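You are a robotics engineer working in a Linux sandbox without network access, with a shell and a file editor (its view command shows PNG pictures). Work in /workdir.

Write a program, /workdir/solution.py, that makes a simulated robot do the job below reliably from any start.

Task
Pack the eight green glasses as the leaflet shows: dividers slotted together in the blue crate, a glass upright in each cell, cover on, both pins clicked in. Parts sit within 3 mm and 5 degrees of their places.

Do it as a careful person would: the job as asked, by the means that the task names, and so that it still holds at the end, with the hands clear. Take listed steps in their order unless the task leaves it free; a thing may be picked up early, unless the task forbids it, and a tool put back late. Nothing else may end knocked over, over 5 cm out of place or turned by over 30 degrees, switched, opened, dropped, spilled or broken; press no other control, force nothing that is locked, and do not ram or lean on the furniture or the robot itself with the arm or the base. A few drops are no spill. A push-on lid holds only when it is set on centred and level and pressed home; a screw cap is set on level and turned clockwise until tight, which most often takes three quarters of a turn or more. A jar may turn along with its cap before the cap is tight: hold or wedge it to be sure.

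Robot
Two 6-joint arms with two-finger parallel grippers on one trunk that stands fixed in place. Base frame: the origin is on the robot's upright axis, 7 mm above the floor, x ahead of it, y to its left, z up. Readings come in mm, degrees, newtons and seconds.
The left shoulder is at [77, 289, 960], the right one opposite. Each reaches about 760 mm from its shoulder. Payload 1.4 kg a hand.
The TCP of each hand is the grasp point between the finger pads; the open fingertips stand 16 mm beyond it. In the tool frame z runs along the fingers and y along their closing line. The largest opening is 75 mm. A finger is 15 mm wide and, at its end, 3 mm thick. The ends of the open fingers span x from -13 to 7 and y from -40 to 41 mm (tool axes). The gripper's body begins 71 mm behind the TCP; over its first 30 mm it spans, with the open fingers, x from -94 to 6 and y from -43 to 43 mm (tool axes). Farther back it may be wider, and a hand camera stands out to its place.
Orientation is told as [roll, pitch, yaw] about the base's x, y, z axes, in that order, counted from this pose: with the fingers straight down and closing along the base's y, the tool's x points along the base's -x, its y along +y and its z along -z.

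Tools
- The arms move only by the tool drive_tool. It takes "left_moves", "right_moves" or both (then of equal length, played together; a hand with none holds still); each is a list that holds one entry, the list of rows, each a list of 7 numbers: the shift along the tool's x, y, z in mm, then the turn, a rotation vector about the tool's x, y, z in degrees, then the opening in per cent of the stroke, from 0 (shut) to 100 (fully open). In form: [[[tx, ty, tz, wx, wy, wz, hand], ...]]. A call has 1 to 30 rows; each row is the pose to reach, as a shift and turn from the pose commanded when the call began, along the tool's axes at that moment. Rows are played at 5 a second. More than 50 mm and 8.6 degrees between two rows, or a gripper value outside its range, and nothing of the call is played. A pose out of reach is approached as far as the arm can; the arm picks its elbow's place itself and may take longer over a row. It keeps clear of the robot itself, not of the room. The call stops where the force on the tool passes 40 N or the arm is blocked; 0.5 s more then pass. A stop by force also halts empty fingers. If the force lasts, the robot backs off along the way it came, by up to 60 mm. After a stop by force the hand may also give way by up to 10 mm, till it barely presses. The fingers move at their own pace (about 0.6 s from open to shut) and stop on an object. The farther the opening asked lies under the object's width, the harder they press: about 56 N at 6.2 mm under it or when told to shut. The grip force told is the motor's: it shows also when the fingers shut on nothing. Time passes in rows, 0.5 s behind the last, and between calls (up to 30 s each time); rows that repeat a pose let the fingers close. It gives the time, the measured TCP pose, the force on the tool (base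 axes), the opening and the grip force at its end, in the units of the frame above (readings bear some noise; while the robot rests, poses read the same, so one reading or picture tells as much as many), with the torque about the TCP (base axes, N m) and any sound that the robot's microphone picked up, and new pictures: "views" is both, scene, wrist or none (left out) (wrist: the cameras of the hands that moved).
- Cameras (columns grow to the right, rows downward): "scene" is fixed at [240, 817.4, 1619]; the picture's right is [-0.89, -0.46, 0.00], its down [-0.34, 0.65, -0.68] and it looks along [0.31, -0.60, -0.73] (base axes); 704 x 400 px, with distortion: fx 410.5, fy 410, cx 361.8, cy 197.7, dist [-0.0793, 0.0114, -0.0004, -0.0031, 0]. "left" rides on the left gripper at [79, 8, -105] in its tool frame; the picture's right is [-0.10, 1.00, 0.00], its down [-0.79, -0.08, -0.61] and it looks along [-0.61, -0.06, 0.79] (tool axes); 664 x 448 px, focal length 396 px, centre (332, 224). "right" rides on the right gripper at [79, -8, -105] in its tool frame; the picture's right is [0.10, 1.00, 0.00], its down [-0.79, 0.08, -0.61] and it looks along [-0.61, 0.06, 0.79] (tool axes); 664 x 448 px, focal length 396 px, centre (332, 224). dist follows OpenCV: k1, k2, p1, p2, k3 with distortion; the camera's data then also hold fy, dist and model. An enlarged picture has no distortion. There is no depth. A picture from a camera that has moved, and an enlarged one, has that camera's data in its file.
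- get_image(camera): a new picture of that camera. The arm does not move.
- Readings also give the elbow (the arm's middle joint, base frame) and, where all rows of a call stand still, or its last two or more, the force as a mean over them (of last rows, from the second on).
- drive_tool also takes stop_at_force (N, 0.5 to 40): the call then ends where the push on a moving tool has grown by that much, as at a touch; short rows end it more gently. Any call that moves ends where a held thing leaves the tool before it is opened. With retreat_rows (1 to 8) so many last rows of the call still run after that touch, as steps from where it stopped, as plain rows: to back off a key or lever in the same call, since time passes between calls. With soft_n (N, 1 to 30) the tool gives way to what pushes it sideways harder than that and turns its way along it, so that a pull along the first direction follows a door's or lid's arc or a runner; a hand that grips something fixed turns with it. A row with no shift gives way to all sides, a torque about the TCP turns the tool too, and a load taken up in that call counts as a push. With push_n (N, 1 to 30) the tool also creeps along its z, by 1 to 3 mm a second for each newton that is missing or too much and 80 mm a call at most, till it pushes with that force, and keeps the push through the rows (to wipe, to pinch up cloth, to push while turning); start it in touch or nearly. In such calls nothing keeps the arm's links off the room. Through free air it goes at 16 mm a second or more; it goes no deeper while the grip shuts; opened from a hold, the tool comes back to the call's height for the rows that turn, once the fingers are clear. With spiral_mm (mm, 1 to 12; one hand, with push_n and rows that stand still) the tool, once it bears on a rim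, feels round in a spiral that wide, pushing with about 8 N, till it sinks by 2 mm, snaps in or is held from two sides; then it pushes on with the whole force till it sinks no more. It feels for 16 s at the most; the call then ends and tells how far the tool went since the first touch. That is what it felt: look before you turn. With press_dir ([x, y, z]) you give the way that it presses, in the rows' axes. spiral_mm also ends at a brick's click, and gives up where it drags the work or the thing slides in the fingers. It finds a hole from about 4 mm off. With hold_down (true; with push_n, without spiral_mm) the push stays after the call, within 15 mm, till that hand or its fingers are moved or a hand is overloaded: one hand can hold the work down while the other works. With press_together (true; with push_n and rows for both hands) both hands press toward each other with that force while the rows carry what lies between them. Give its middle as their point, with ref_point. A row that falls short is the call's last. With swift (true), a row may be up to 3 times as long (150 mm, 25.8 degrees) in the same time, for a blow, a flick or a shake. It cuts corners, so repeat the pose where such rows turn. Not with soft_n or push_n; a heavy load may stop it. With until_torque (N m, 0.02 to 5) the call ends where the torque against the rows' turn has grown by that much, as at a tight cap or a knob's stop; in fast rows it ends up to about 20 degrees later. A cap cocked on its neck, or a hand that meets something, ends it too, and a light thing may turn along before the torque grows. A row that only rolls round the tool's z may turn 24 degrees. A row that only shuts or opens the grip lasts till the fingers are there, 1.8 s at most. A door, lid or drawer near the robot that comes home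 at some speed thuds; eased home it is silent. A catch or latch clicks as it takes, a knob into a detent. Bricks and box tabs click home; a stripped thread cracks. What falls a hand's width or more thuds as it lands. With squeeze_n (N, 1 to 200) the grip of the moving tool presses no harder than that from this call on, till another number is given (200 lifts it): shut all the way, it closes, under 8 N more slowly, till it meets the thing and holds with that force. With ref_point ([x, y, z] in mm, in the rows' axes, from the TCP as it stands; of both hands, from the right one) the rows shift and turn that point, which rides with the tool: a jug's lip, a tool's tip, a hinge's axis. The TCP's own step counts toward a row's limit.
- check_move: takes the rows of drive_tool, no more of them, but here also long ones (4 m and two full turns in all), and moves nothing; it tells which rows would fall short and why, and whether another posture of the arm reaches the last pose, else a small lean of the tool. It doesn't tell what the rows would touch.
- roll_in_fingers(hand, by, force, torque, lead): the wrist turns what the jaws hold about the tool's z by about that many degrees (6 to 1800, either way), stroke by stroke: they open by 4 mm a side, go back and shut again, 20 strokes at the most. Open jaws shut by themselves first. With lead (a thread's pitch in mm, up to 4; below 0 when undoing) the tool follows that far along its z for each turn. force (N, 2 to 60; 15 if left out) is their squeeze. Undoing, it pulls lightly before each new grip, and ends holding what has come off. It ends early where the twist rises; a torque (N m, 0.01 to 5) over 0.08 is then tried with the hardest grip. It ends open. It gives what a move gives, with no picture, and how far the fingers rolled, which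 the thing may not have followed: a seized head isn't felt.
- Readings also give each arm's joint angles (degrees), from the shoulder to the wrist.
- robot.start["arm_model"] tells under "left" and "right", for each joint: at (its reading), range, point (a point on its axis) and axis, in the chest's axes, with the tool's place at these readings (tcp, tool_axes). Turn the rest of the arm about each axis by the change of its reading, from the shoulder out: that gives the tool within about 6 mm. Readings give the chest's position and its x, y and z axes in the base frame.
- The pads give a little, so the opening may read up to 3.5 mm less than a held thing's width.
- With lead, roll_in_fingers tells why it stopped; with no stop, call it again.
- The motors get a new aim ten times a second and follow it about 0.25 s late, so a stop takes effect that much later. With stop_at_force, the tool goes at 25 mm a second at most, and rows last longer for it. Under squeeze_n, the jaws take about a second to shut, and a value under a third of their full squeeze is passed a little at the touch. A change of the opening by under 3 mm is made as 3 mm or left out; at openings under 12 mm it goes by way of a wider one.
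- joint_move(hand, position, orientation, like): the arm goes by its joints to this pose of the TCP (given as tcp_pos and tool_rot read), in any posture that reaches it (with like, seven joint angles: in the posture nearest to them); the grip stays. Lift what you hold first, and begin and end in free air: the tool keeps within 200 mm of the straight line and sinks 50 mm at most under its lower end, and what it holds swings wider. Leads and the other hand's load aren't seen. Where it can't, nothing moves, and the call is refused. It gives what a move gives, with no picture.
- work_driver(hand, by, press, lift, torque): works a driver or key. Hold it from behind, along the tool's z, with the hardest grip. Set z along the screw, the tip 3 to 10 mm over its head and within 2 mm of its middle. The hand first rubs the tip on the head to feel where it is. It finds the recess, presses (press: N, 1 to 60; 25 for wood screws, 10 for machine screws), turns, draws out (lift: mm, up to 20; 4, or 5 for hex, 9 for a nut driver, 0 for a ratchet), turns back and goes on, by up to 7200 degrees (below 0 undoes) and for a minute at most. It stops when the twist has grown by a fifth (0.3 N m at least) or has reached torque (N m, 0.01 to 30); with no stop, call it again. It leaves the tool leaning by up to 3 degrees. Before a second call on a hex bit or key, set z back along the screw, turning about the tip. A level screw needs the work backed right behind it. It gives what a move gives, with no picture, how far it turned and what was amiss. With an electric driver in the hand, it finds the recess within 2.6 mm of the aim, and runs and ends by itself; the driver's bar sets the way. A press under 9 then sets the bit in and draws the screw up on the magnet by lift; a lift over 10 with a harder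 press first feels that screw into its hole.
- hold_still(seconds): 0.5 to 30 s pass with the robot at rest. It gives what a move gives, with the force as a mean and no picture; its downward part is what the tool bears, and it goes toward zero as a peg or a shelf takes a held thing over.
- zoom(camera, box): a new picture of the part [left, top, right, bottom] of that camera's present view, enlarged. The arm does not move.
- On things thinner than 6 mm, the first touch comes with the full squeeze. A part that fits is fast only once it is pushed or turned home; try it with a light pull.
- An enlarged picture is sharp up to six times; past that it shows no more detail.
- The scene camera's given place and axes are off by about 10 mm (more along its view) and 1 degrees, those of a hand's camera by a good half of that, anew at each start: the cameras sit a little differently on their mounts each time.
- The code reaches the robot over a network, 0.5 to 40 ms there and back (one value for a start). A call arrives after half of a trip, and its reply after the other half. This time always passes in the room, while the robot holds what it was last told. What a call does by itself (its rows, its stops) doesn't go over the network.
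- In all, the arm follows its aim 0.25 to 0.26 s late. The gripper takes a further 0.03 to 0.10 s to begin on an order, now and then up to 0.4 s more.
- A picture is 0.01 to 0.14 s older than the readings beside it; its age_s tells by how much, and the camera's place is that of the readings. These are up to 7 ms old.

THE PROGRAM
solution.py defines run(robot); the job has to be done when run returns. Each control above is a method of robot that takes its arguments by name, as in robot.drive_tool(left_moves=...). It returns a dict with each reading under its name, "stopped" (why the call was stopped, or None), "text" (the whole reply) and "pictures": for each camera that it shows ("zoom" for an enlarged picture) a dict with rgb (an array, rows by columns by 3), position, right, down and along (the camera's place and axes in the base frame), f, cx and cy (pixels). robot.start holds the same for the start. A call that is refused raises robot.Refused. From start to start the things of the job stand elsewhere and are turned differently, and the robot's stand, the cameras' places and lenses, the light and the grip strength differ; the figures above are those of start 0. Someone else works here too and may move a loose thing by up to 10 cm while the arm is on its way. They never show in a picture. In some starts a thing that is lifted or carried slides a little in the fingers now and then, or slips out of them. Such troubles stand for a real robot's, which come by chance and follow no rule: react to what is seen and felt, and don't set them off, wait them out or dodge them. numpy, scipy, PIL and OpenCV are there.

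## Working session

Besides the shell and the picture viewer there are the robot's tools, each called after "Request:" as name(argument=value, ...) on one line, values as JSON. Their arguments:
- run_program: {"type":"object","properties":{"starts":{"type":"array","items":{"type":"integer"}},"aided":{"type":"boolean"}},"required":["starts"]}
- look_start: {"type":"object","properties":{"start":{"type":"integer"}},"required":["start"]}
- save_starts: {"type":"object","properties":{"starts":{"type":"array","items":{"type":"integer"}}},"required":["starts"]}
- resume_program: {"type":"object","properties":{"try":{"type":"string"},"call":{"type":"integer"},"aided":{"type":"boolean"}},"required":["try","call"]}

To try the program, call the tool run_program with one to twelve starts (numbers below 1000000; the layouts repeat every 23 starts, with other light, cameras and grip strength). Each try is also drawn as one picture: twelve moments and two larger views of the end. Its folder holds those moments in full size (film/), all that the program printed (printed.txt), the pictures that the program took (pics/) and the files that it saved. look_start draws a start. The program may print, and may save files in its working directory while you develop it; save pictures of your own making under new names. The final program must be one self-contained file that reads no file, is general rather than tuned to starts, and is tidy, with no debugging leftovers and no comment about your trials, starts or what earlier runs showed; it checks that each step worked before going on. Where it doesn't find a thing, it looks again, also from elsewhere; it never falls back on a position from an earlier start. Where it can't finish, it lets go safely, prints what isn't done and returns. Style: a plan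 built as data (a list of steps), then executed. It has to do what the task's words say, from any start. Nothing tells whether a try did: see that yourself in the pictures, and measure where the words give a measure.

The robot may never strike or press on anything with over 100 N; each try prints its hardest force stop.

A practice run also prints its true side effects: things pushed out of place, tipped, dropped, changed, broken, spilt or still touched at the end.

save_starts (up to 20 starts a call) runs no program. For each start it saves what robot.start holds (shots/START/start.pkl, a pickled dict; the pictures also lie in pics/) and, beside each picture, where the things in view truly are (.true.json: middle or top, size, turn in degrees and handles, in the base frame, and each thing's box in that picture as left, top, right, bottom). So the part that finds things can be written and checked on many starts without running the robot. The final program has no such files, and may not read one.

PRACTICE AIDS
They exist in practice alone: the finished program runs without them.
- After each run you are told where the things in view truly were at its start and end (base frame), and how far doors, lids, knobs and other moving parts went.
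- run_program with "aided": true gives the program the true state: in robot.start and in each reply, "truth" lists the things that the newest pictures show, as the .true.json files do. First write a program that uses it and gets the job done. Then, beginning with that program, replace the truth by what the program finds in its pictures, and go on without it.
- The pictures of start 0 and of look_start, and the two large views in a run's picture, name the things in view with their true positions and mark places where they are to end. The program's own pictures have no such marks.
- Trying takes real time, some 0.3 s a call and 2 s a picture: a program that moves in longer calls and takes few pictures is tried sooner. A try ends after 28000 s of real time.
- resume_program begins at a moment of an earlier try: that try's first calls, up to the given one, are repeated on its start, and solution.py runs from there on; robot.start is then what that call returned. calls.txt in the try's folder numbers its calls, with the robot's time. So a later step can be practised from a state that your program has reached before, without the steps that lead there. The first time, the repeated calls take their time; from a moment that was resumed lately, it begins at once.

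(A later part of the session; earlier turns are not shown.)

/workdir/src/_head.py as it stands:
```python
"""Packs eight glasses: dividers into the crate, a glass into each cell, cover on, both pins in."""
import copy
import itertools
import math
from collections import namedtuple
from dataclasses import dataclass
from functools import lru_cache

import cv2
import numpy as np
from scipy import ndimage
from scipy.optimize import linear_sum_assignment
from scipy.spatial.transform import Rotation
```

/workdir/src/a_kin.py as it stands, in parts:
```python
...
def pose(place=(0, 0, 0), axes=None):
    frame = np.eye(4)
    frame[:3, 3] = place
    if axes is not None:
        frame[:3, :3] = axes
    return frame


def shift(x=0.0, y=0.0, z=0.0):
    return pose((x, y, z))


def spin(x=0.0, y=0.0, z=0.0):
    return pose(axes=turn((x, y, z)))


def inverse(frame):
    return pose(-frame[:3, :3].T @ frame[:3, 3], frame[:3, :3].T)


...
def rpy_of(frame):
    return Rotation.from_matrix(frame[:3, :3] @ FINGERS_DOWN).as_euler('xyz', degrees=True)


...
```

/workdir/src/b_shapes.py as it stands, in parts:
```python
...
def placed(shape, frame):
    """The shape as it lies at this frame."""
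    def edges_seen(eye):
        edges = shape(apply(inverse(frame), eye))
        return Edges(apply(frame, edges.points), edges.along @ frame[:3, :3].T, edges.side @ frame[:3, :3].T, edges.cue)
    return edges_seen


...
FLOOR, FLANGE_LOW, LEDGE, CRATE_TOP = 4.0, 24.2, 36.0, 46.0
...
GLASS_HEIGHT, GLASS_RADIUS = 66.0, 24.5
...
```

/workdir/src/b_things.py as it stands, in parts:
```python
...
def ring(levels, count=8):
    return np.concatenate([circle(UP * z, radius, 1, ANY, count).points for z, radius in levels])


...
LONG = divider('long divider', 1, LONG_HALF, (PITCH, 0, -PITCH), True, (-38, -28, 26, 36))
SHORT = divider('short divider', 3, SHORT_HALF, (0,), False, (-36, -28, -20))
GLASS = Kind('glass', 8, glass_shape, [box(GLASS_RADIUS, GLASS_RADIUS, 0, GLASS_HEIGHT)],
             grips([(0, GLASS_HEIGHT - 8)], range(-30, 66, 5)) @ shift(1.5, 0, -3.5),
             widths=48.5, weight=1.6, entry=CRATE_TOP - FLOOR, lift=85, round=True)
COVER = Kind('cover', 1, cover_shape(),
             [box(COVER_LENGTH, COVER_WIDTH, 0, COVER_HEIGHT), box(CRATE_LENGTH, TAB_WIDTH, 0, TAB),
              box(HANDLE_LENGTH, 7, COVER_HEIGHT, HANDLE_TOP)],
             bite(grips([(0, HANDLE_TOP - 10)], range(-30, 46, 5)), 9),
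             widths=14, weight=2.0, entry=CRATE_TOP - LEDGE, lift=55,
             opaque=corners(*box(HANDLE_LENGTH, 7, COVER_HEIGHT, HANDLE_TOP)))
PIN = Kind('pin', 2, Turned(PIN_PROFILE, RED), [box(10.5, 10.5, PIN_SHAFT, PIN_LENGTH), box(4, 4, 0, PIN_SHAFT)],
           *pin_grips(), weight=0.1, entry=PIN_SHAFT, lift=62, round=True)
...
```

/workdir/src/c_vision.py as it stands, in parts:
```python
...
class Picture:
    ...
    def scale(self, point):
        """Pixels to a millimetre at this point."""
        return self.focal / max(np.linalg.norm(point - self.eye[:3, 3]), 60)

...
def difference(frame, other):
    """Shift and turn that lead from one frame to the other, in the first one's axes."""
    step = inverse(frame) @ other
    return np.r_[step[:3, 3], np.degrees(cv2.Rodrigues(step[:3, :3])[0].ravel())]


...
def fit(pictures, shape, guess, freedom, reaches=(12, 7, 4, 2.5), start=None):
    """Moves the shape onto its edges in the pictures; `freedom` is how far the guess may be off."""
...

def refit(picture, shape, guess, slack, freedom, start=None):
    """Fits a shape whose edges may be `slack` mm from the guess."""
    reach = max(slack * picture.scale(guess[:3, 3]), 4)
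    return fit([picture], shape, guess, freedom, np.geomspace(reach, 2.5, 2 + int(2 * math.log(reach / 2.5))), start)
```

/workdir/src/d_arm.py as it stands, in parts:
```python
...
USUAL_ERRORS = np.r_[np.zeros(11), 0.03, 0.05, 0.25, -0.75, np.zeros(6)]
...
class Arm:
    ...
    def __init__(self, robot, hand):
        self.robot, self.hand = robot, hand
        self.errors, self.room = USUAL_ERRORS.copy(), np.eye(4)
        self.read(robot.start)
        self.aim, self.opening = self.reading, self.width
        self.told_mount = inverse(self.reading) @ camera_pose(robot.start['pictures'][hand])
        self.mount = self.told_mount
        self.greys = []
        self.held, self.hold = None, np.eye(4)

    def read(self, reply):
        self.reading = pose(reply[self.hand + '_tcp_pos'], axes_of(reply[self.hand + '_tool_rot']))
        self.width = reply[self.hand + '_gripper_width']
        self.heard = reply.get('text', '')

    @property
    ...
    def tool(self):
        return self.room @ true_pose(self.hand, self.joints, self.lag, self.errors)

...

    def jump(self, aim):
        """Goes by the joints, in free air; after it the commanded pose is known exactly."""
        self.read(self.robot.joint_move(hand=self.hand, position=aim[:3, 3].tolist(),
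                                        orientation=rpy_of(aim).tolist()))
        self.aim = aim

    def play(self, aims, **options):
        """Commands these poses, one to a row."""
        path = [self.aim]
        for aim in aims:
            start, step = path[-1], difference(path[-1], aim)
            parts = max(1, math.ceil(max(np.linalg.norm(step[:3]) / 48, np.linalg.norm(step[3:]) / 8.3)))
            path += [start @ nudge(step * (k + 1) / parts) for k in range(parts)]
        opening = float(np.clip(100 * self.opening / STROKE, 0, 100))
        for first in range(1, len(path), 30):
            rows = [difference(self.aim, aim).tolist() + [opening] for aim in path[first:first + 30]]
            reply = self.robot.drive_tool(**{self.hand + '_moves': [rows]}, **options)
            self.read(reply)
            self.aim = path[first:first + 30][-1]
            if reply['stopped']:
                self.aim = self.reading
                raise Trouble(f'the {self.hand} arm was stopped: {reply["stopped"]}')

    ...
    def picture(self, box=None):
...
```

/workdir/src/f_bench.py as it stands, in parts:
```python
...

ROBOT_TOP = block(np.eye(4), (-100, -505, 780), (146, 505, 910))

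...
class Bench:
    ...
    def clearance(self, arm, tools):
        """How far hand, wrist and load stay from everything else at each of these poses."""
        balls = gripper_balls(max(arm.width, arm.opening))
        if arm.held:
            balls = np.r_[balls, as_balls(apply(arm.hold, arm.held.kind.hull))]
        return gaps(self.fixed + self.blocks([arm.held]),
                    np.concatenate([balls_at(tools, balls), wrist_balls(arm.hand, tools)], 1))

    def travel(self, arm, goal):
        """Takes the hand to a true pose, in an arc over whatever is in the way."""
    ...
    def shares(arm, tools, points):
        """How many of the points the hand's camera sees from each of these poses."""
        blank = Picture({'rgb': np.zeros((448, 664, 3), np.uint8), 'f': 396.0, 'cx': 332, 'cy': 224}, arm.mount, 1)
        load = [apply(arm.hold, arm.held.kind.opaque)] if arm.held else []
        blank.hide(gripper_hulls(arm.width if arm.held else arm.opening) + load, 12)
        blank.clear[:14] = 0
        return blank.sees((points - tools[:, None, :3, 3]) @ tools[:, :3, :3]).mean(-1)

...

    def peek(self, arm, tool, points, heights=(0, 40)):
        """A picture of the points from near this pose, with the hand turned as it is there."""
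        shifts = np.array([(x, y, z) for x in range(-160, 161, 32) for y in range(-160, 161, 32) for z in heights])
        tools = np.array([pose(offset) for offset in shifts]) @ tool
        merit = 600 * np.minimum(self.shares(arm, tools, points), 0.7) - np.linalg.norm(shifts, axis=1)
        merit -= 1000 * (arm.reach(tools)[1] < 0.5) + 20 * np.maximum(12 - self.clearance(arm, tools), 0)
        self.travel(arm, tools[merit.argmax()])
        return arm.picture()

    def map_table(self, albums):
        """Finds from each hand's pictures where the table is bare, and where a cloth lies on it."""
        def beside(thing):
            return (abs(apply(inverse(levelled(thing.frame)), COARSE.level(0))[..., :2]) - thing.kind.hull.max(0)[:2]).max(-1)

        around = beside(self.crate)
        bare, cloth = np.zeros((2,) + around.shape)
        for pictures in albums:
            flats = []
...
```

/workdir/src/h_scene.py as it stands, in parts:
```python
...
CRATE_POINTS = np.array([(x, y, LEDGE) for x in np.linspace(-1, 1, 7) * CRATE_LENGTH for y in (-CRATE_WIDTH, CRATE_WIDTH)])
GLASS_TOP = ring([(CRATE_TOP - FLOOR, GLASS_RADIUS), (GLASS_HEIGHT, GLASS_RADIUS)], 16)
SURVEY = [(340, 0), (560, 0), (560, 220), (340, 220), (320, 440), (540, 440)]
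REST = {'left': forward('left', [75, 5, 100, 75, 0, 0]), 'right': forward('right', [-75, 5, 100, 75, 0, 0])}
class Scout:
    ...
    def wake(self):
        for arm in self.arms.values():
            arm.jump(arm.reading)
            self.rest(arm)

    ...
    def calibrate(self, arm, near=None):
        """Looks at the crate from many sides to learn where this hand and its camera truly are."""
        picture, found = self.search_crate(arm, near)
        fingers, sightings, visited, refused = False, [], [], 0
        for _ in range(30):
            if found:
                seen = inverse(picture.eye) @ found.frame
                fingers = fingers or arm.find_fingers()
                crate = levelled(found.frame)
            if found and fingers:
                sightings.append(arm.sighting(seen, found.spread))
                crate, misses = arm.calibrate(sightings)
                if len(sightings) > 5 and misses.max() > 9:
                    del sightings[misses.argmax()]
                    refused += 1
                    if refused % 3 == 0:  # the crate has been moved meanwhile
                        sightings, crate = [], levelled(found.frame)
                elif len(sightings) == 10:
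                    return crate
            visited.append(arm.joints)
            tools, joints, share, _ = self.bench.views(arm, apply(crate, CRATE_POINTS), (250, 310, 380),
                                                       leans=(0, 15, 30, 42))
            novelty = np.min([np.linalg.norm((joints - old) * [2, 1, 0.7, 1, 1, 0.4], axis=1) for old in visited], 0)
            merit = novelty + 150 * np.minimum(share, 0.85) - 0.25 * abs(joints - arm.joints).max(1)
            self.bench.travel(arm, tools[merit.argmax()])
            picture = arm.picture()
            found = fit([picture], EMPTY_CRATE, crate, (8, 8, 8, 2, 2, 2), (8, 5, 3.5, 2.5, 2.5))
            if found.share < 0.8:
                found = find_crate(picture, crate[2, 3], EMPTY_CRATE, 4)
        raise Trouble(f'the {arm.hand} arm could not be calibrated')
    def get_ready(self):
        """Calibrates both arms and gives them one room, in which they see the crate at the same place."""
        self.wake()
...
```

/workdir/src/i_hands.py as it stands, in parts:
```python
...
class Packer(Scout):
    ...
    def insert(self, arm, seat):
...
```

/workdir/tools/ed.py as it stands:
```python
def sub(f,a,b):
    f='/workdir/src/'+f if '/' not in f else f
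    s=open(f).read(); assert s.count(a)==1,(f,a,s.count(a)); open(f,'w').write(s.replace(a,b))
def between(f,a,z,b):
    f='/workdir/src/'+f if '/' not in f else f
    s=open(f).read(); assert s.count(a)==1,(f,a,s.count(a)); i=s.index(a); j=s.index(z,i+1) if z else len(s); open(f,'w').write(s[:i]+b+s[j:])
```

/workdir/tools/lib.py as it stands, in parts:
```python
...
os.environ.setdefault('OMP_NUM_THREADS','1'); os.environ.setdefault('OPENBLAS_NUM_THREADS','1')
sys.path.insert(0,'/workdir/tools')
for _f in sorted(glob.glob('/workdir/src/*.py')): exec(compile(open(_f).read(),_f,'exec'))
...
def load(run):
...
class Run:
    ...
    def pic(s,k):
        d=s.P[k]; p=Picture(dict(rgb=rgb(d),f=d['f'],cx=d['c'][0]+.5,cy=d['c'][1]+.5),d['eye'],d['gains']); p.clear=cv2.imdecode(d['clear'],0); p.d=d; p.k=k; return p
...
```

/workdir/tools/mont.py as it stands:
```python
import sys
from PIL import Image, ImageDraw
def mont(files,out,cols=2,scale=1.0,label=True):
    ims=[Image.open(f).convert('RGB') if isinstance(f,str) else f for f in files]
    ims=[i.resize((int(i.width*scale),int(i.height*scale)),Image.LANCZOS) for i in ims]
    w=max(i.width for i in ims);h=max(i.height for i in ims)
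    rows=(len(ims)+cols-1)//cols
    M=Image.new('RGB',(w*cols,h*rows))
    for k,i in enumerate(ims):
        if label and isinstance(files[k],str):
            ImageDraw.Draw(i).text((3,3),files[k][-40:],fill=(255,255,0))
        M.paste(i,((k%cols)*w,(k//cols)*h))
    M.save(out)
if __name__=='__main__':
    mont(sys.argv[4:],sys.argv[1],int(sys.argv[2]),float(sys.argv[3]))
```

```bash
cd /workdir && cat > tools/t_held.py <<'EOF'
from lib import *
# held pictures of a batch, with a multi-start fit
rows=[]
for d in sorted(glob.glob('runs/016_*')):
    R=Run(d)
    ks=[(k,f,g) for k,who,e,f,g in R.D['fits'] if who=='see_held']
    last=None;n=0
    for k,f,g in ks:
        P=R.P[k]; kind=[K for K in (LONG,SHORT,GLASS,COVER,PIN) if K.name==P['held']][0]
        if kind.name[:2] not in sys.argv[1]: continue
        n=n+1 if last==k-1 else 0; last=k
        if n>2: continue
        p=R.pic(k); shape=placed(kind.shape,P['hold']); t=time.time()
        a=refit(p,shape,P['tool'],2.5,(1.5,.6,1.5,1.2,2,1.5))
        H=P['hold']
        starts=[H@shift(x,0,z)@inverse(H)@spin(y=r) for x,z,r in [(0,0,0),(4,0,0),(-4,0,0),(8,0,0),(-8,0,0),(0,-4,0),(0,0,4),(0,0,-4)]]
        fs=[refit(p,shape,P['tool'],3,(6,1,5,2.5,6,2.5),P['tool']@s) for s in starts]
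        b=max(fs,key=lambda f:f.count)
        print(d[-7:],k,kind.name[:5],'%.2f %d'%a[1:3],difference(P['tool'],a.frame).round(1),'| %.2f %d'%b[1:3],difference(P['tool'],b.frame).round(1),[f.count for f in fs],np.sqrt(np.diag(b.spread)).round(1),'%.2fs'%(time.time()-t))
EOF
python3 tools/t_held.py lo,sh | cut -c1-230
```

```text
_start0 45 long  0.80 45 [-0.3 -0.3 -0.3 -0.5  0.5  0.2] | 0.80 45 [-0.4 -0.4  0.3 -0.5  1.   0.2] [45, 45, 37, 45, 36, 35, 45, 45] [2.2 0.4 3.9 0.4 3.6 0.3] 0.05s
_start0 46 long  0.79 44 [ 0.  -0.   0.1 -0.1  0.1  0. ] | 0.79 44 [-0.3 -0.1  1.  -0.2  0.4  0. ] [44, 43, 37, 38, 33, 41, 44, 44] [2.2 0.4 4.  0.4 3.8 0.3] 0.07s
_start0 47 long  0.84 47 [-0.  -0.   0.1 -0.   0.2 -0. ] | 0.84 47 [-0.2 -0.1  1.4 -0.1  1.2  0.1] [47, 47, 36, 38, 33, 41, 47, 47] [2.2 0.4 3.9 0.4 3.7 0.3] 0.05s
_start0 52 short 1.00 37 [ 0.7 -0.1  0.2 -0.3  0.4 -0.1] | 1.00 37 [ 1.1 -0.  -0.4 -0.4  0.  -0.1] [37, 32, 37, 37, 37, 37, 37, 37] [2.  0.4 4.2 0.4 2.4 0.5] 0.04s
_start0 53 short 1.00 37 [ 0.  -0.1 -0.1 -0.1  0.1  0.2] | 1.00 37 [ 0.1 -0.  -0.5 -0.   0.2  0.2] [37, 31, 37, 31, 37, 37, 37, 37] [2.1 0.4 4.2 0.4 2.4 0.5] 0.04s
_start0 54 short 1.00 37 [-0.   0.  -0.1 -0.   0.2 -0.1] | 1.00 37 [-0.1  0.  -0.3  0.   0.5 -0.1] [37, 30, 34, 31, 37, 37, 37, 37] [2.1 0.4 4.2 0.4 2.4 0.5] 0.05s
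_start0 59 short 1.00 35 [-0.7 -0.1 -0.4 -0.4 -0.5 -0. ] | 1.00 35 [-0.6 -0.1 -0.7 -0.4 -0.5 -0. ] [35, 35, 35, 35, 35, 35, 35, 35] [2.  0.4 4.2 0.4 2.6 0.5] 0.04s
_start0 60 short 1.00 35 [-0.1 -0.  -0.1 -0.   0.4  0.2] | 0.97 34 [-0.2 -0.  -0.4 -0.   0.8  0.2] [34, 34, 34, 29, 34, 34, 34, 34] [2.1 0.4 4.2 0.4 2.8 0.5] 0.05s
_start0 61 short 1.00 35 [-0.1 -0.  -0.1 -0.   0.2 -0.1] | 1.00 35 [-0.1  0.  -0.3 -0.   0.4 -0.1] [35, 35, 31, 34, 31, 35, 35, 35] [2.1 0.4 4.2 0.4 2.7 0.5] 0.06s
_start0 66 short 1.00 36 [ 0.1 -0.1  0.  -0.4 -0.2 -0. ] | 1.00 36 [ 0.3 -0.1 -0.2 -0.4 -0.4  0. ] [36, 31, 36, 36, 36, 36, 36, 36] [2.  0.4 4.2 0.4 2.4 0.5] 0.05s
_start0 67 short 1.00 36 [-0.  -0.1 -0.1 -0.   0.   0.2] | 1.00 36 [ 0.1 -0.1 -0.3 -0.   0.1  0.2] [36, 35, 36, 29, 36, 36, 36, 36] [2.1 0.4 4.2 0.4 2.5 0.5] 0.05s
_start0 68 short 1.00 36 [ 0.   0.  -0.  -0.   0.  -0.1] | 1.00 36 [ 0.1  0.  -0.1 -0.   0.  -0.1] [36, 31, 33, 31, 34, 36, 36, 36] [2.1 0.4 4.2 0.4 2.4 0.5] 0.05s
start10 38 long  0.81 43 [ 0.2 -0.2  0.1 -0.5 -0.   0.1] | 0.81 43 [-0.  -0.2  0.7 -0.5  0.1  0.1] [43, 43, 29, 43, 32, 43, 43, 43] [1.7 0.4 4.  0.4 3.4 0.3] 0.05s
start10 39 long  0.85 45 [-0.1 -0.   0.1 -0.1 -0.2  0. ] | 0.85 45 [-0.6 -0.1  1.  -0.1 -0.9  0. ] [45, 45, 33, 45, 29, 45, 45, 45] [1.6 0.4 4.  0.4 3.4 0.3] 0.05s
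start10 40 long  0.85 45 [-0.1 -0.   0.1  0.  -0.   0. ] | 0.87 46 [-0.3 -0.1  1.  -0.   0.1  0. ] [45, 45, 39, 46, 28, 45, 45, 45] [1.7 0.4 4.  0.4 3.3 0.3] 0.05s
start10 45 short 1.00 36 [-0.3 -0.  -0.1 -0.3 -0.5 -0.1] | 1.00 36 [-0.1 -0.  -0.4 -0.3 -0.8 -0. ] [36, 31, 36, 36, 36, 36, 36, 36] [1.9 0.4 4.2 0.4 2.3 0.5] 0.05s
start10 46 short 1.00 36 [-0.1 -0.  -0.1  0.   0.3  0.1] | 1.00 36 [-0.2  0.  -0.4  0.   0.7  0.1] [36, 34, 36, 36, 36, 36, 36, 36] [2.  0.4 4.2 0.4 2.4 0.5] 0.05s
start10 47 short 1.00 36 [-0.   0.  -0.1 -0.   0.2 -0. ] | 1.00 36 [-0.1  0.  -0.3 -0.   0.4 -0. ] [36, 33, 32, 36, 36, 32, 36, 36] [2.  0.4 4.2 0.4 2.4 0.5] 0.04s
start10 52 short 1.00 36 [-0.6 -0.1 -0.3 -0.3 -0.6 -0.1] | 1.00 36 [-0.5 -0.1 -0.5 -0.3 -0.7 -0. ] [36, 36, 36, 36, 36, 36, 36, 36] [1.9 0.4 4.2 0.4 2.3 0.5] 0.04s
start10 53 short 1.00 36 [-0.2  0.  -0.2 -0.1  0.5  0. ] | 0.97 35 [-0.3  0.1 -0.3 -0.1  1.1 -0. ] [35, 33, 35, 35, 35, 35, 35, 35] [2.  0.4 4.2 0.4 2.3 0.5] 0.04s
start10 54 short 1.00 36 [-0.1 -0.  -0.1 -0.   0.2  0. ] | 1.00 36 [-0.1 -0.  -0.2 -0.   0.4  0. ] [36, 33, 33, 36, 36, 36, 36, 36] [2.  0.4 4.2 0.4 2.3 0.5] 0.04s
start10 59 short 1.00 36 [-0.8 -0.1 -0.4 -0.3 -0.4  0.1] | 1.00 36 [-0.8 -0.1 -0.6 -0.3 -0.3  0.2] [36, 36, 36, 33, 36, 36, 36, 36] [1.9 0.4 4.2 0.3 2.8 0.5] 0.04s
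start10 60 short 1.00 36 [-0.  -0.  -0.1 -0.   0.2  0. ] | 1.00 36 [ 0.  -0.  -0.3 -0.   0.4  0. ] [36, 32, 36, 32, 36, 36, 36, 36] [1.9 0.4 4.2 0.4 2.8 0.5] 0.04s
start10 61 short 1.00 36 [-0.1  0.  -0.1  0.1  0.2  0.1] | 1.00 36 [-0.   0.  -0.5  0.1  0.5  0.1] [36, 36, 36, 36, 30, 36, 36, 36] [2.  0.4 4.2 0.4 2.9 0.5] 0.04s
start12 41 long  0.82 41 [-0.2 -0.2 -0.3 -0.5  0.4 -0.1] | 0.82 41 [ 0.  -0.1 -1.3 -0.5 -0.1 -0.1] [41, 41, 27, 41, 27, 41, 41, 41] [1.6 0.4 3.8 0.4 3.3 0.3] 0.05s
start12 42 long  0.86 43 [ 0.  -0.1  0.  -0.   0.2  0.1] | 0.86 43 [-0.1 -0.1  0.  -0.1 -0.4  0.1] [42, 42, 34, 28, 27, 43, 42, 43] [1.6 0.4 3.8 0.4 3.1 0.3] 0.05s
start12 43 long  0.86 42 [ 0.   0.   0.2  0.   0.2 -0. ] | 0.86 42 [-0.2 -0.1  1.  -0.   0.3 -0. ] [42, 42, 32, 27, 27, 42, 42, 42] [1.8 0.4 3.8 0.4 2.7 0.3] 0.05s
start12 48 short 1.00 36 [-0.4 -0.2 -0.4 -0.5  0.  -0.2] | 1.00 36 [-0.3 -0.2 -1.1 -0.5  0.2 -0.2] [36, 36, 36, 36, 36, 36, 36, 36] [1.8 0.5 4.1 0.4 1.9 0.5] 0.05s
start12 49 short 0.95 35 [ 0.  -0.  -0.1 -0.   0.4  0.1] | 0.95 35 [-0.  -0.  -0.2 -0.1  0.6  0.1] [35, 34, 29, 35, 30, 35, 35, 35] [1.8 0.4 4.1 0.4 1.9 0.4] 0.04s
start12 50 short 1.00 36 [-0.2  0.  -0.1  0.   0.2 -0. ] | 1.00 37 [-0.2 -0.  -0.2  0.   0.4  0. ] [37, 35, 34, 37, 37, 37, 37, 37] [1.8 0.4 4.1 0.3 1.9 0.4] 0.04s
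start12 55 short 1.00 36 [-0.5 -0.2 -0.4 -0.5 -0.2 -0.2] | 1.00 36 [-0.4 -0.2 -0.9 -0.5 -0.2 -0.2] [36, 36, 36, 36, 36, 36, 36, 36] [1.8 0.4 4.1 0.3 1.9 0.5] 0.05s
start12 56 short 1.00 36 [-0.1 -0.1 -0.1 -0.1  0.3  0.1] | 1.00 36 [-0.2 -0.1 -0.2 -0.1  0.7  0.2] [36, 36, 36, 36, 26, 36, 36, 36] [1.9 0.4 4.1 0.4 2.  0.5] 0.04s
start12 57 short 1.00 36 [-0.2  0.  -0.1 -0.   0.4 -0.1] | 1.00 36 [-0.3  0.  -0.1 -0.   0.8 -0.1] [36, 36, 30, 36, 36, 36, 36, 36] [1.9 0.4 4.1 0.4 2.  0.5] 0.04s
start12 62 short 1.00 38 [ 0.7 -0.2  0.1 -0.3  0.4 -0.1] | 1.00 38 [ 1.  -0.1 -0.5 -0.3  0.1 -0.1] [38, 34, 38, 38, 38, 38, 38, 38] [1.7 0.4 4.  0.3 2.1 0.4] 0.05s
start12 63 short 1.00 38 [-0.1  0.  -0.  -0.1 -0.1 -0. ] | 1.00 38 [-0.1 -0.  -0.  -0.1 -0.1 -0. ] [38, 38, 38, 38, 27, 38, 38, 38] [1.7 0.4 4.1 0.3 2.1 0.4] 0.04s
start12 64 short 1.00 38 [ 0.1 -0.   0.  -0.   0.1  0. ] | 1.00 38 [ 0.2 -0.  -0.1 -0.   0.1  0. ] [38, 35, 37, 38, 38, 38, 38, 38] [1.7 0.4 4.1 0.3 2.1 0.4] 0.05s
start14 40 long  0.50 27 [ 1.1  0.1  0.5 -1.4  0.2  0.8] | 0.82 46 [ 3.5  0.8  4.1 -0.1 -4.2  0.4] [28, 24, 45, 30, 46, 46, 28, 46] [1.5 0.5 4.  0.4 3.4 0.3] 0.05s
start14 41 long  0.49 27 [ 0.2 -0.   0.1 -0.   0.2  0. ] | 0.89 50 [ 2.7  0.7  3.9  1.5 -2.4 -0.1] [44, 44, 47, 33, 32, 48, 50, 50] [1.7 0.4 4.  0.4 2.9 0.2] 0.05s
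_start2 46 long  0.54 27 [ 0.3 -0.2  0.  -0.2 -0.1 -0.1] | 0.80 40 [ 6.7 -0.4  2.3 -0.5 -1.1 -0.1] [29, 28, 31, 29, 40, 31, 26, 31] [1.6 0.3 4.1 0.3 3.7 0.3] 0.05s
_start2 47 long  0.69 35 [-0.8 -0.  -0.3 -0.1  0.3  0. ] | 0.84 42 [ 6.2 -0.3  2.4 -0.4 -2.1 -0.1] [35, 32, 30, 32, 42, 33, 35, 35] [1.5 0.3 4.1 0.3 3.9 0.3] 0.05s
_start2 48 long  0.70 35 [ 0.6  0.   0.3  0.  -0.3 -0. ] | 0.84 42 [ 7.  -0.2  2.8 -0.3 -2.2 -0.1] [34, 34, 34, 29, 42, 34, 34, 34] [1.5 0.3 4.2 0.3 3.9 0.3] 0.05s
_start3 38 long  0.90 38 [ 0.7  0.   0.  -0.1  0.2  0.1] | 0.91 42 [ 8.5  0.  -0.8 -0.5 -0.2  0.2] [36, 38, 38, 37, 42, 38, 37, 37] [1.3 0.2 3.8 0.5 4.3 0.3] 0.05s
_start3 39 long  0.93 39 [ 0.   0.  -0.2 -0.   0.3  0.1] | 0.89 41 [ 7.7  0.  -0.6  0.5 -0.5 -0. ] [39, 39, 38, 39, 41, 39, 39, 39] [1.3 0.2 3.8 0.5 3.6 0.3] 0.05s
_start3 40 long  0.90 38 [ 0.8 -0.   0.1 -0.1 -0.   0. ] | 0.89 41 [ 7.7  0.  -0.3  0.4 -0.9 -0. ] [39, 39, 38, 39, 41, 39, 39, 39] [1.2 0.2 3.8 0.5 3.6 0.3] 0.05s
_start4 48 long  0.27 15 [-0.3  0.3 -0.  -0.9 -0.2  1.2] | 0.57 32 [-4.1  2.   2.7  0.8 -4.7  1.4] [29, 27, 28, 29, 26, 32, 29, 30] [1.8 0.4 4.6 0.4 5.5 0.3] 0.05s
_start5 51 long  0.77 36 [-0.2 -0.2 -0.2 -0.5  0.4 -0.3] | 0.77 37 [-0.2 -0.3  0.2 -0.6  0.9 -0.2] [37, 35, 36, 27, 25, 37, 37, 37] [1.5 0.4 4.  0.4 3.2 0.3] 0.05s
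_start5 52 long  0.81 39 [ 0.  -0.  -0.1 -0.   0.   0. ] | 0.81 39 [ 0.2  0.  -0.6  0.   0.1  0. ] [39, 36, 35, 23, 24, 36, 39, 36] [1.4 0.4 3.9 0.3 3.1 0.3] 0.05s
_start5 53 long  0.74 35 [ 0.6  0.   0.1 -0.1 -0.2 -0. ] | 0.79 37 [ 0.2  0.  -0.3  0.   0.3  0. ] [36, 37, 35, 23, 25, 36, 36, 36] [1.4 0.4 3.9 0.4 3.3 0.3] 0.05s
_start5 58 short 1.00 37 [-0.1 -0.3 -0.2 -0.5 -0.7 -0.4] | 1.00 38 [ 0.4 -0.2 -1.  -0.5 -1.3 -0.4] [38, 38, 38, 38, 38, 38, 38, 38] [1.6 0.4 4.1 0.3 1.9 0.4] 0.05s
_start5 59 short 1.00 37 [ 0.   0.  -0.   0.   0.1  0. ] | 1.00 37 [ 0.1  0.  -0.3  0.   0.1  0.1] [37, 37, 37, 37, 22, 37, 37, 37] [1.7 0.4 4.2 0.3 2.  0.4] 0.05s
_start5 60 short 1.00 37 [-0.1 -0.  -0.1  0.   0.1  0. ] | 1.00 37 [ 0.1  0.  -0.5  0.   0.1  0. ] [37, 37, 32, 37, 37, 37, 37, 37] [1.7 0.4 4.2 0.3 2.  0.4] 0.04s
_start5 65 short 1.00 37 [ 0.8 -0.2  0.1 -0.5 -0.2 -0.5] | 1.00 37 [ 1.4 -0.1 -0.8 -0.4 -1.  -0.5] [37, 37, 37, 37, 37, 37, 37, 37] [1.6 0.4 4.2 0.3 2.  0.4] 0.04s
_start5 66 short 1.00 37 [ 0.1 -0.  -0.  -0.   0.   0.1] | 1.00 37 [ 0.2  0.  -0.3 -0.  -0.1  0.1] [37, 37, 37, 37, 37, 37, 37, 37] [1.7 0.4 4.2 0.3 2.  0.4] 0.04s
_start5 67 short 0.97 36 [ 0.  -0.  -0.1  0.  -0.1  0.1] | 0.97 36 [ 0.2 -0.  -0.6  0.  -0.2  0.1] [36, 35, 33, 36, 36, 36, 36, 36] [1.7 0.4 4.2 0.3 2.  0.4] 0.04s
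_start5 72 short 1.00 32 [ 2.  -0.2  0.6 -0.5  0.7 -0.6] | 1.00 32 [ 2.8 -0.2 -0.3 -0.5 -0.2 -0.4] [32, 32, 32, 32, 32, 32, 32, 32] [2.  0.4 4.2 0.4 1.6 0.7] 0.04s
_start5 73 short 1.00 33 [0.6 0.  0.1 0.2 2.  0.2] | 1.00 33 [ 0.2  0.  -0.3  0.1  3.2  0.2] [33, 33, 30, 33, 33, 33, 33, 33] [2.3 0.4 4.2 0.4 1.8 0.6] 0.04s
_start5 74 short 1.00 33 [-0.2  0.  -0.1 -0.1  0.9 -0. ] | 1.00 33 [-0.7 -0.  -0.1 -0.1  1.8 -0.1] [33, 33, 33, 31, 16, 33, 33, 33] [2.1 0.4 4.2 0.4 1.9 0.6] 0.04s
```

```bash
cd /workdir && cat > tools/q.py <<'EOF'
from lib import *
for s in sorted(int(os.path.basename(d)) for d in glob.glob('shots/*')):
    S=pickle.load(open(f'shots/{s}/start.pkl','rb')); p=S['pictures']['scene']
    T=json.load(open(f'shots/{s}/pics/000_scene.true.json'))['things']; c=[t for t in T if 'blue glass' in t['name']]
    print(s,np.round(p['position']),np.round(p['along'],2),round(p['f']),np.shape(p['rgb']),c and (c[0]['centre'],c[0]['yaw']))
EOF
python3 tools/q.py; ls runs/006_start3/pics | head -30; ls runs/016_start4/film
```

```text
0 [ 240.  817. 1619.] [ 0.31 -0.6  -0.73] 410 (400, 704, 3) ([490.0, 68.0, 756.0], -131.0)
1 [ 439.  794. 1427.] [ 0.11 -0.79 -0.61] 431 (400, 704, 3) ([477.0, -85.0, 755.0], 0.0)
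2 [-477. 1071. 2044.] [ 0.53 -0.54 -0.66] 505 (400, 704, 3) ([444.0, 17.0, 768.0], 1.0)
3 [ -607. -1050.  1911.] [ 0.55  0.6  -0.58] 505 (400, 704, 3) ([387.0, 21.0, 766.0], 82.0)
4 [ 441. -584. 1661.] [-0.03  0.67 -0.74] 432 (400, 704, 3) ([397.0, 205.0, 762.0], 55.0)
5 [  47. -484. 1759.] [ 0.36  0.39 -0.85] 367 (400, 704, 3) ([432.0, -42.0, 757.0], -179.0)
6 [ 235. 1396. 2045.] [ 0.14 -0.74 -0.66] 505 (400, 704, 3) ([488.0, 59.0, 754.0], 176.0)
7 [ 160. -497. 1740.] [ 0.33  0.48 -0.81] 424 (400, 704, 3) ([469.0, 109.0, 754.0], 6.0)
8 [-612.  801. 1695.] [ 0.71 -0.38 -0.59] 505 (400, 704, 3) ([398.0, 163.0, 763.0], 7.0)
9 [ 301.  609. 1614.] [ 0.19 -0.62 -0.76] 402 (400, 704, 3) ([417.0, -93.0, 770.0], -143.0)
10 [ 140.  702. 1672.] [ 0.32 -0.54 -0.77] 415 (400, 704, 3) ([426.0, 0.0, 760.0], 93.0)
11 [ -243. -1054.  2048.] [ 0.41  0.62 -0.67] 505 (400, 704, 3) ([513.0, 107.0, 757.0], 171.0)
12 [-613. -885. 1982.] [ 0.59  0.5  -0.63] 505 (400, 704, 3) ([491.0, 45.0, 765.0], -96.0)
13 [ 175. -320. 1709.] [ 0.3   0.47 -0.83] 384 (400, 704, 3) ([484.0, 236.0, 756.0], 149.0)
14 [  37. -770. 1963.] [ 0.29  0.57 -0.76] 469 (400, 704, 3) ([425.0, 174.0, 765.0], 117.0)
15 [ 552.  640. 1538.] [ 0.07 -0.73 -0.68] 424 (400, 704, 3) ([538.0, -241.0, 762.0], 144.0)
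16 [ 168.  -40. 1959.] [ 0.23  0.13 -0.97] 401 (400, 704, 3) ([422.0, 201.0, 765.0], -33.0)
17 [  91.  988. 1776.] [ 0.32 -0.67 -0.67] 505 (400, 704, 3) ([482.0, -47.0, 757.0], 129.0)
18 [  64. -658. 2052.] [ 0.28  0.48 -0.83] 434 (400, 704, 3) ([463.0, 153.0, 766.0], -1.0)
19 [-436. -712. 1701.] [ 0.62  0.48 -0.62] 505 (400, 704, 3) ([427.0, 33.0, 761.0], -177.0)
23 [ 155.  710. 1692.] [ 0.36 -0.51 -0.78] 408 (400, 704, 3) ([490.0, 68.0, 757.0], -131.0)
24 [-544. -889. 2123.] [ 0.59  0.41 -0.69] 505 (400, 704, 3) ([477.0, -85.0, 758.0], 0.0)
38 [ 456.  691. 1461.] [ 0.2  -0.77 -0.61] 452 (400, 704, 3) ([538.0, -241.0, 760.0], 144.0)
46 [ 116.  694. 1663.] [ 0.4  -0.5  -0.77] 406 (400, 704, 3) ([490.0, 68.0, 758.0], -131.0)
000_left.json
000_left.png
000_right.json
000_right.png
000_scene.json
000_scene.png
005_left.json
005_left.png
006_zoom.json
006_zoom.png
010_left.json
010_left.png
011_zoom.json
011_zoom.png
014_left.json
014_left.png
015_zoom.json
015_zoom.png
019_left.json
019_left.png
020_zoom.json
020_zoom.png
024_left.json
024_left.png
025_zoom.json
025_zoom.png
028_left.json
028_left.png
029_zoom.json
029_zoom.png
00_0s.png
01_12s.png
02_31s.png
03_43s.png
04_56s.png
05_83s.png
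06_95s.png
07_117s.png
08_136s.png
09_153s.png
10_196s.png
11_210s.png
```

```bash
cd /workdir && cat > /tmp/edit1.py <<'EOF'
import sys; sys.path.insert(0,'/workdir/tools')
from ed import *
sub('f_bench.py',"(-100, -505, 780), (146, 505, 910))","(-100, -450, 800), (152, 450, 905))")
# arm
sub('d_arm.py',"""        self.heard = reply.get('text', '')
""","""        self.posture = reply[self.hand + '_joint angles']
        self.heard += reply.get('text', '')
""")
sub('d_arm.py',"""        self.errors, self.room = USUAL_ERRORS.copy(), np.eye(4)
""","""        self.errors, self.room = USUAL_ERRORS.copy(), np.eye(4)
        self.heard = ''
""")
between('d_arm.py',"    def jump(self, aim):","    def play(",'''    def relax(self):
        """Commands the pose at which the hand is; after that the commanded pose is known exactly."""
        self.aim = self.reading
        with contextlib.suppress(self.robot.Refused):
            self.read(self.robot.joint_move(hand=self.hand, position=self.aim[:3, 3].tolist(),
                                            orientation=rpy_of(self.aim).tolist(), like=list(self.posture)))

''')
sub('d_arm.py',"""            if reply['stopped']:
                self.aim = self.reading
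                raise""","""            if reply['stopped'] or 'out of reach' in reply['text']:
                self.relax()
            if reply['stopped']:
                raise""")
sub('_head.py',"import copy\n","import contextlib\nimport copy\n")
sub('h_scene.py',"            arm.jump(arm.reading)\n","            arm.relax()\n")
sub('h_scene.py',"GLASS_TOP = ring([(CRATE_TOP - FLOOR, GLASS_RADIUS), (GLASS_HEIGHT, GLASS_RADIUS)], 16)\n","")
sub('h_scene.py',"calibrated')\n    def get_ready","calibrated')\n\n    def get_ready")
between('c_vision.py',"def refit(",None,'''def refit(picture, shape, guess, slack, freedom, jumps=()):
    """Fits a shape whose edges may be `slack` mm from the guess, or else from where one of the jumps leads."""
    reach = max(slack * picture.scale(guess[:3, 3]), 4)
    reaches = np.geomspace(reach, 2.5, 2 + int(2 * math.log(reach / 2.5)))
    best = fit([picture], shape, guess, freedom, reaches)
    others = [fit([picture], shape, guess @ jump, freedom, reaches) for jump in jumps]
    return max([best] + [other for other in others if other.count > 1.04 * best.count + 2], key=lambda found: found.count)
''')
between('f_bench.py',"    def peek(","    def map_table",'''    def peek(self, arm, tool, points, aside=0):
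        """A picture of the points from near this pose, or so far to its side, with the hand turned as it is there."""
        shifts = np.array([(x, y, z) for x in range(-160, 161, 32) for y in range(-160, 161, 32) for z in (0, 40)])
        tools = np.array([pose(offset) for offset in shifts]) @ tool
        merit = 600 * np.minimum(self.shares(arm, tools, points), 0.7) - np.linalg.norm(shifts, axis=1)
        merit += 2 * np.minimum(abs(shifts @ tool[:3, 1]), aside)
        merit -= 1000 * (arm.reach(tools)[1] < 0.5) + 20 * np.maximum(12 - self.clearance(arm, tools), 0)
        self.travel(arm, tools[merit.argmax()])
        return arm.picture()

''')
EOF
python3 /tmp/edit1.py; python3 - <<'EOF'
import pickle
S=pickle.load(open('/workdir/shots/0/start.pkl','rb')); print(S.keys())
D=pickle.load(open('/workdir/runs/016_start0/dev.pkl','rb')) if 0 else None
EOF
grep -h "TEXT" runs/*/out.txt | cut -d']' -f2- | cut -c1-250 | sort | uniq -c | sort -rn | head -20
```

```text
dict_keys(['stopped', 'text', 'time_s', 'left_tcp_pos', 'left_tool_rot', 'left_ft_force', 'left_wrist_torque', 'left_gripper_width', 'left_gripper_force', 'left_joint angles', 'left_elbow', 'right_tcp_pos', 'right_tool_rot', 'right_ft_force', 'right_wrist_torque', 'right_gripper_width', 'right_gripper_force', 'right_joint angles', 'right_elbow', 'chest position', 'chest axes', 'pictures', 'arm_model'])
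      4  TEXT drive_tool None left joints allow a turn about the tool's z of: [20.0, -220.0]
      3  TEXT drive_tool None right joints allow a turn about the tool's z of: [230.0, -20.0]
      3  TEXT drive_tool None right joints allow a turn about the tool's z of: [230.0, -10.0]
      3  TEXT drive_tool None right joints allow a turn about the tool's z of: [210.0, -30.0]
      3  TEXT drive_tool None left joints allow a turn about the tool's z of: [10.0, -230.0]
      3  TEXT drive_tool None left joints allow a turn about the tool's z of: [0.0, -240.0]
      2  TEXT drive_tool None right joints allow a turn about the tool's z of: [240.0, 0.0]
      2  TEXT drive_tool None right joints allow a turn about the tool's z of: [120.0, -120.0]
      2  TEXT drive_tool None left joints allow a turn about the tool's z of: [40.0, -50.0]
      2  TEXT drive_tool None left joints allow a turn about the tool's z of: [30.0, -220.0]
      2  TEXT drive_tool None left joints allow a turn about the tool's z of: [120.0, -120.0]
      1  TEXT drive_tool None right joints allow a turn about the tool's z of: [80.0, -160.0]
      1  TEXT drive_tool None right joints allow a turn about the tool's z of: [70.0, -10.0]
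      1  TEXT drive_tool None right joints allow a turn about the tool's z of: [60.0, -190.0]
      1  TEXT drive_tool None right joints allow a turn about the tool's z of: [50.0, -20.0]
      1  TEXT drive_tool None right joints allow a turn about the tool's z of: [50.0, -190.0]
      1  TEXT drive_tool None right joints allow a turn about the tool's z of: [40.0, -200.0]
      1  TEXT drive_tool None right joints allow a turn about the tool's z of: [220.0, -30.0]
      1  TEXT drive_tool None right joints allow a turn about the tool's z of: [220.0, -20.0]
      1  TEXT drive_tool None right joints allow a turn about the tool's z of: [210.0, -40.0]
```

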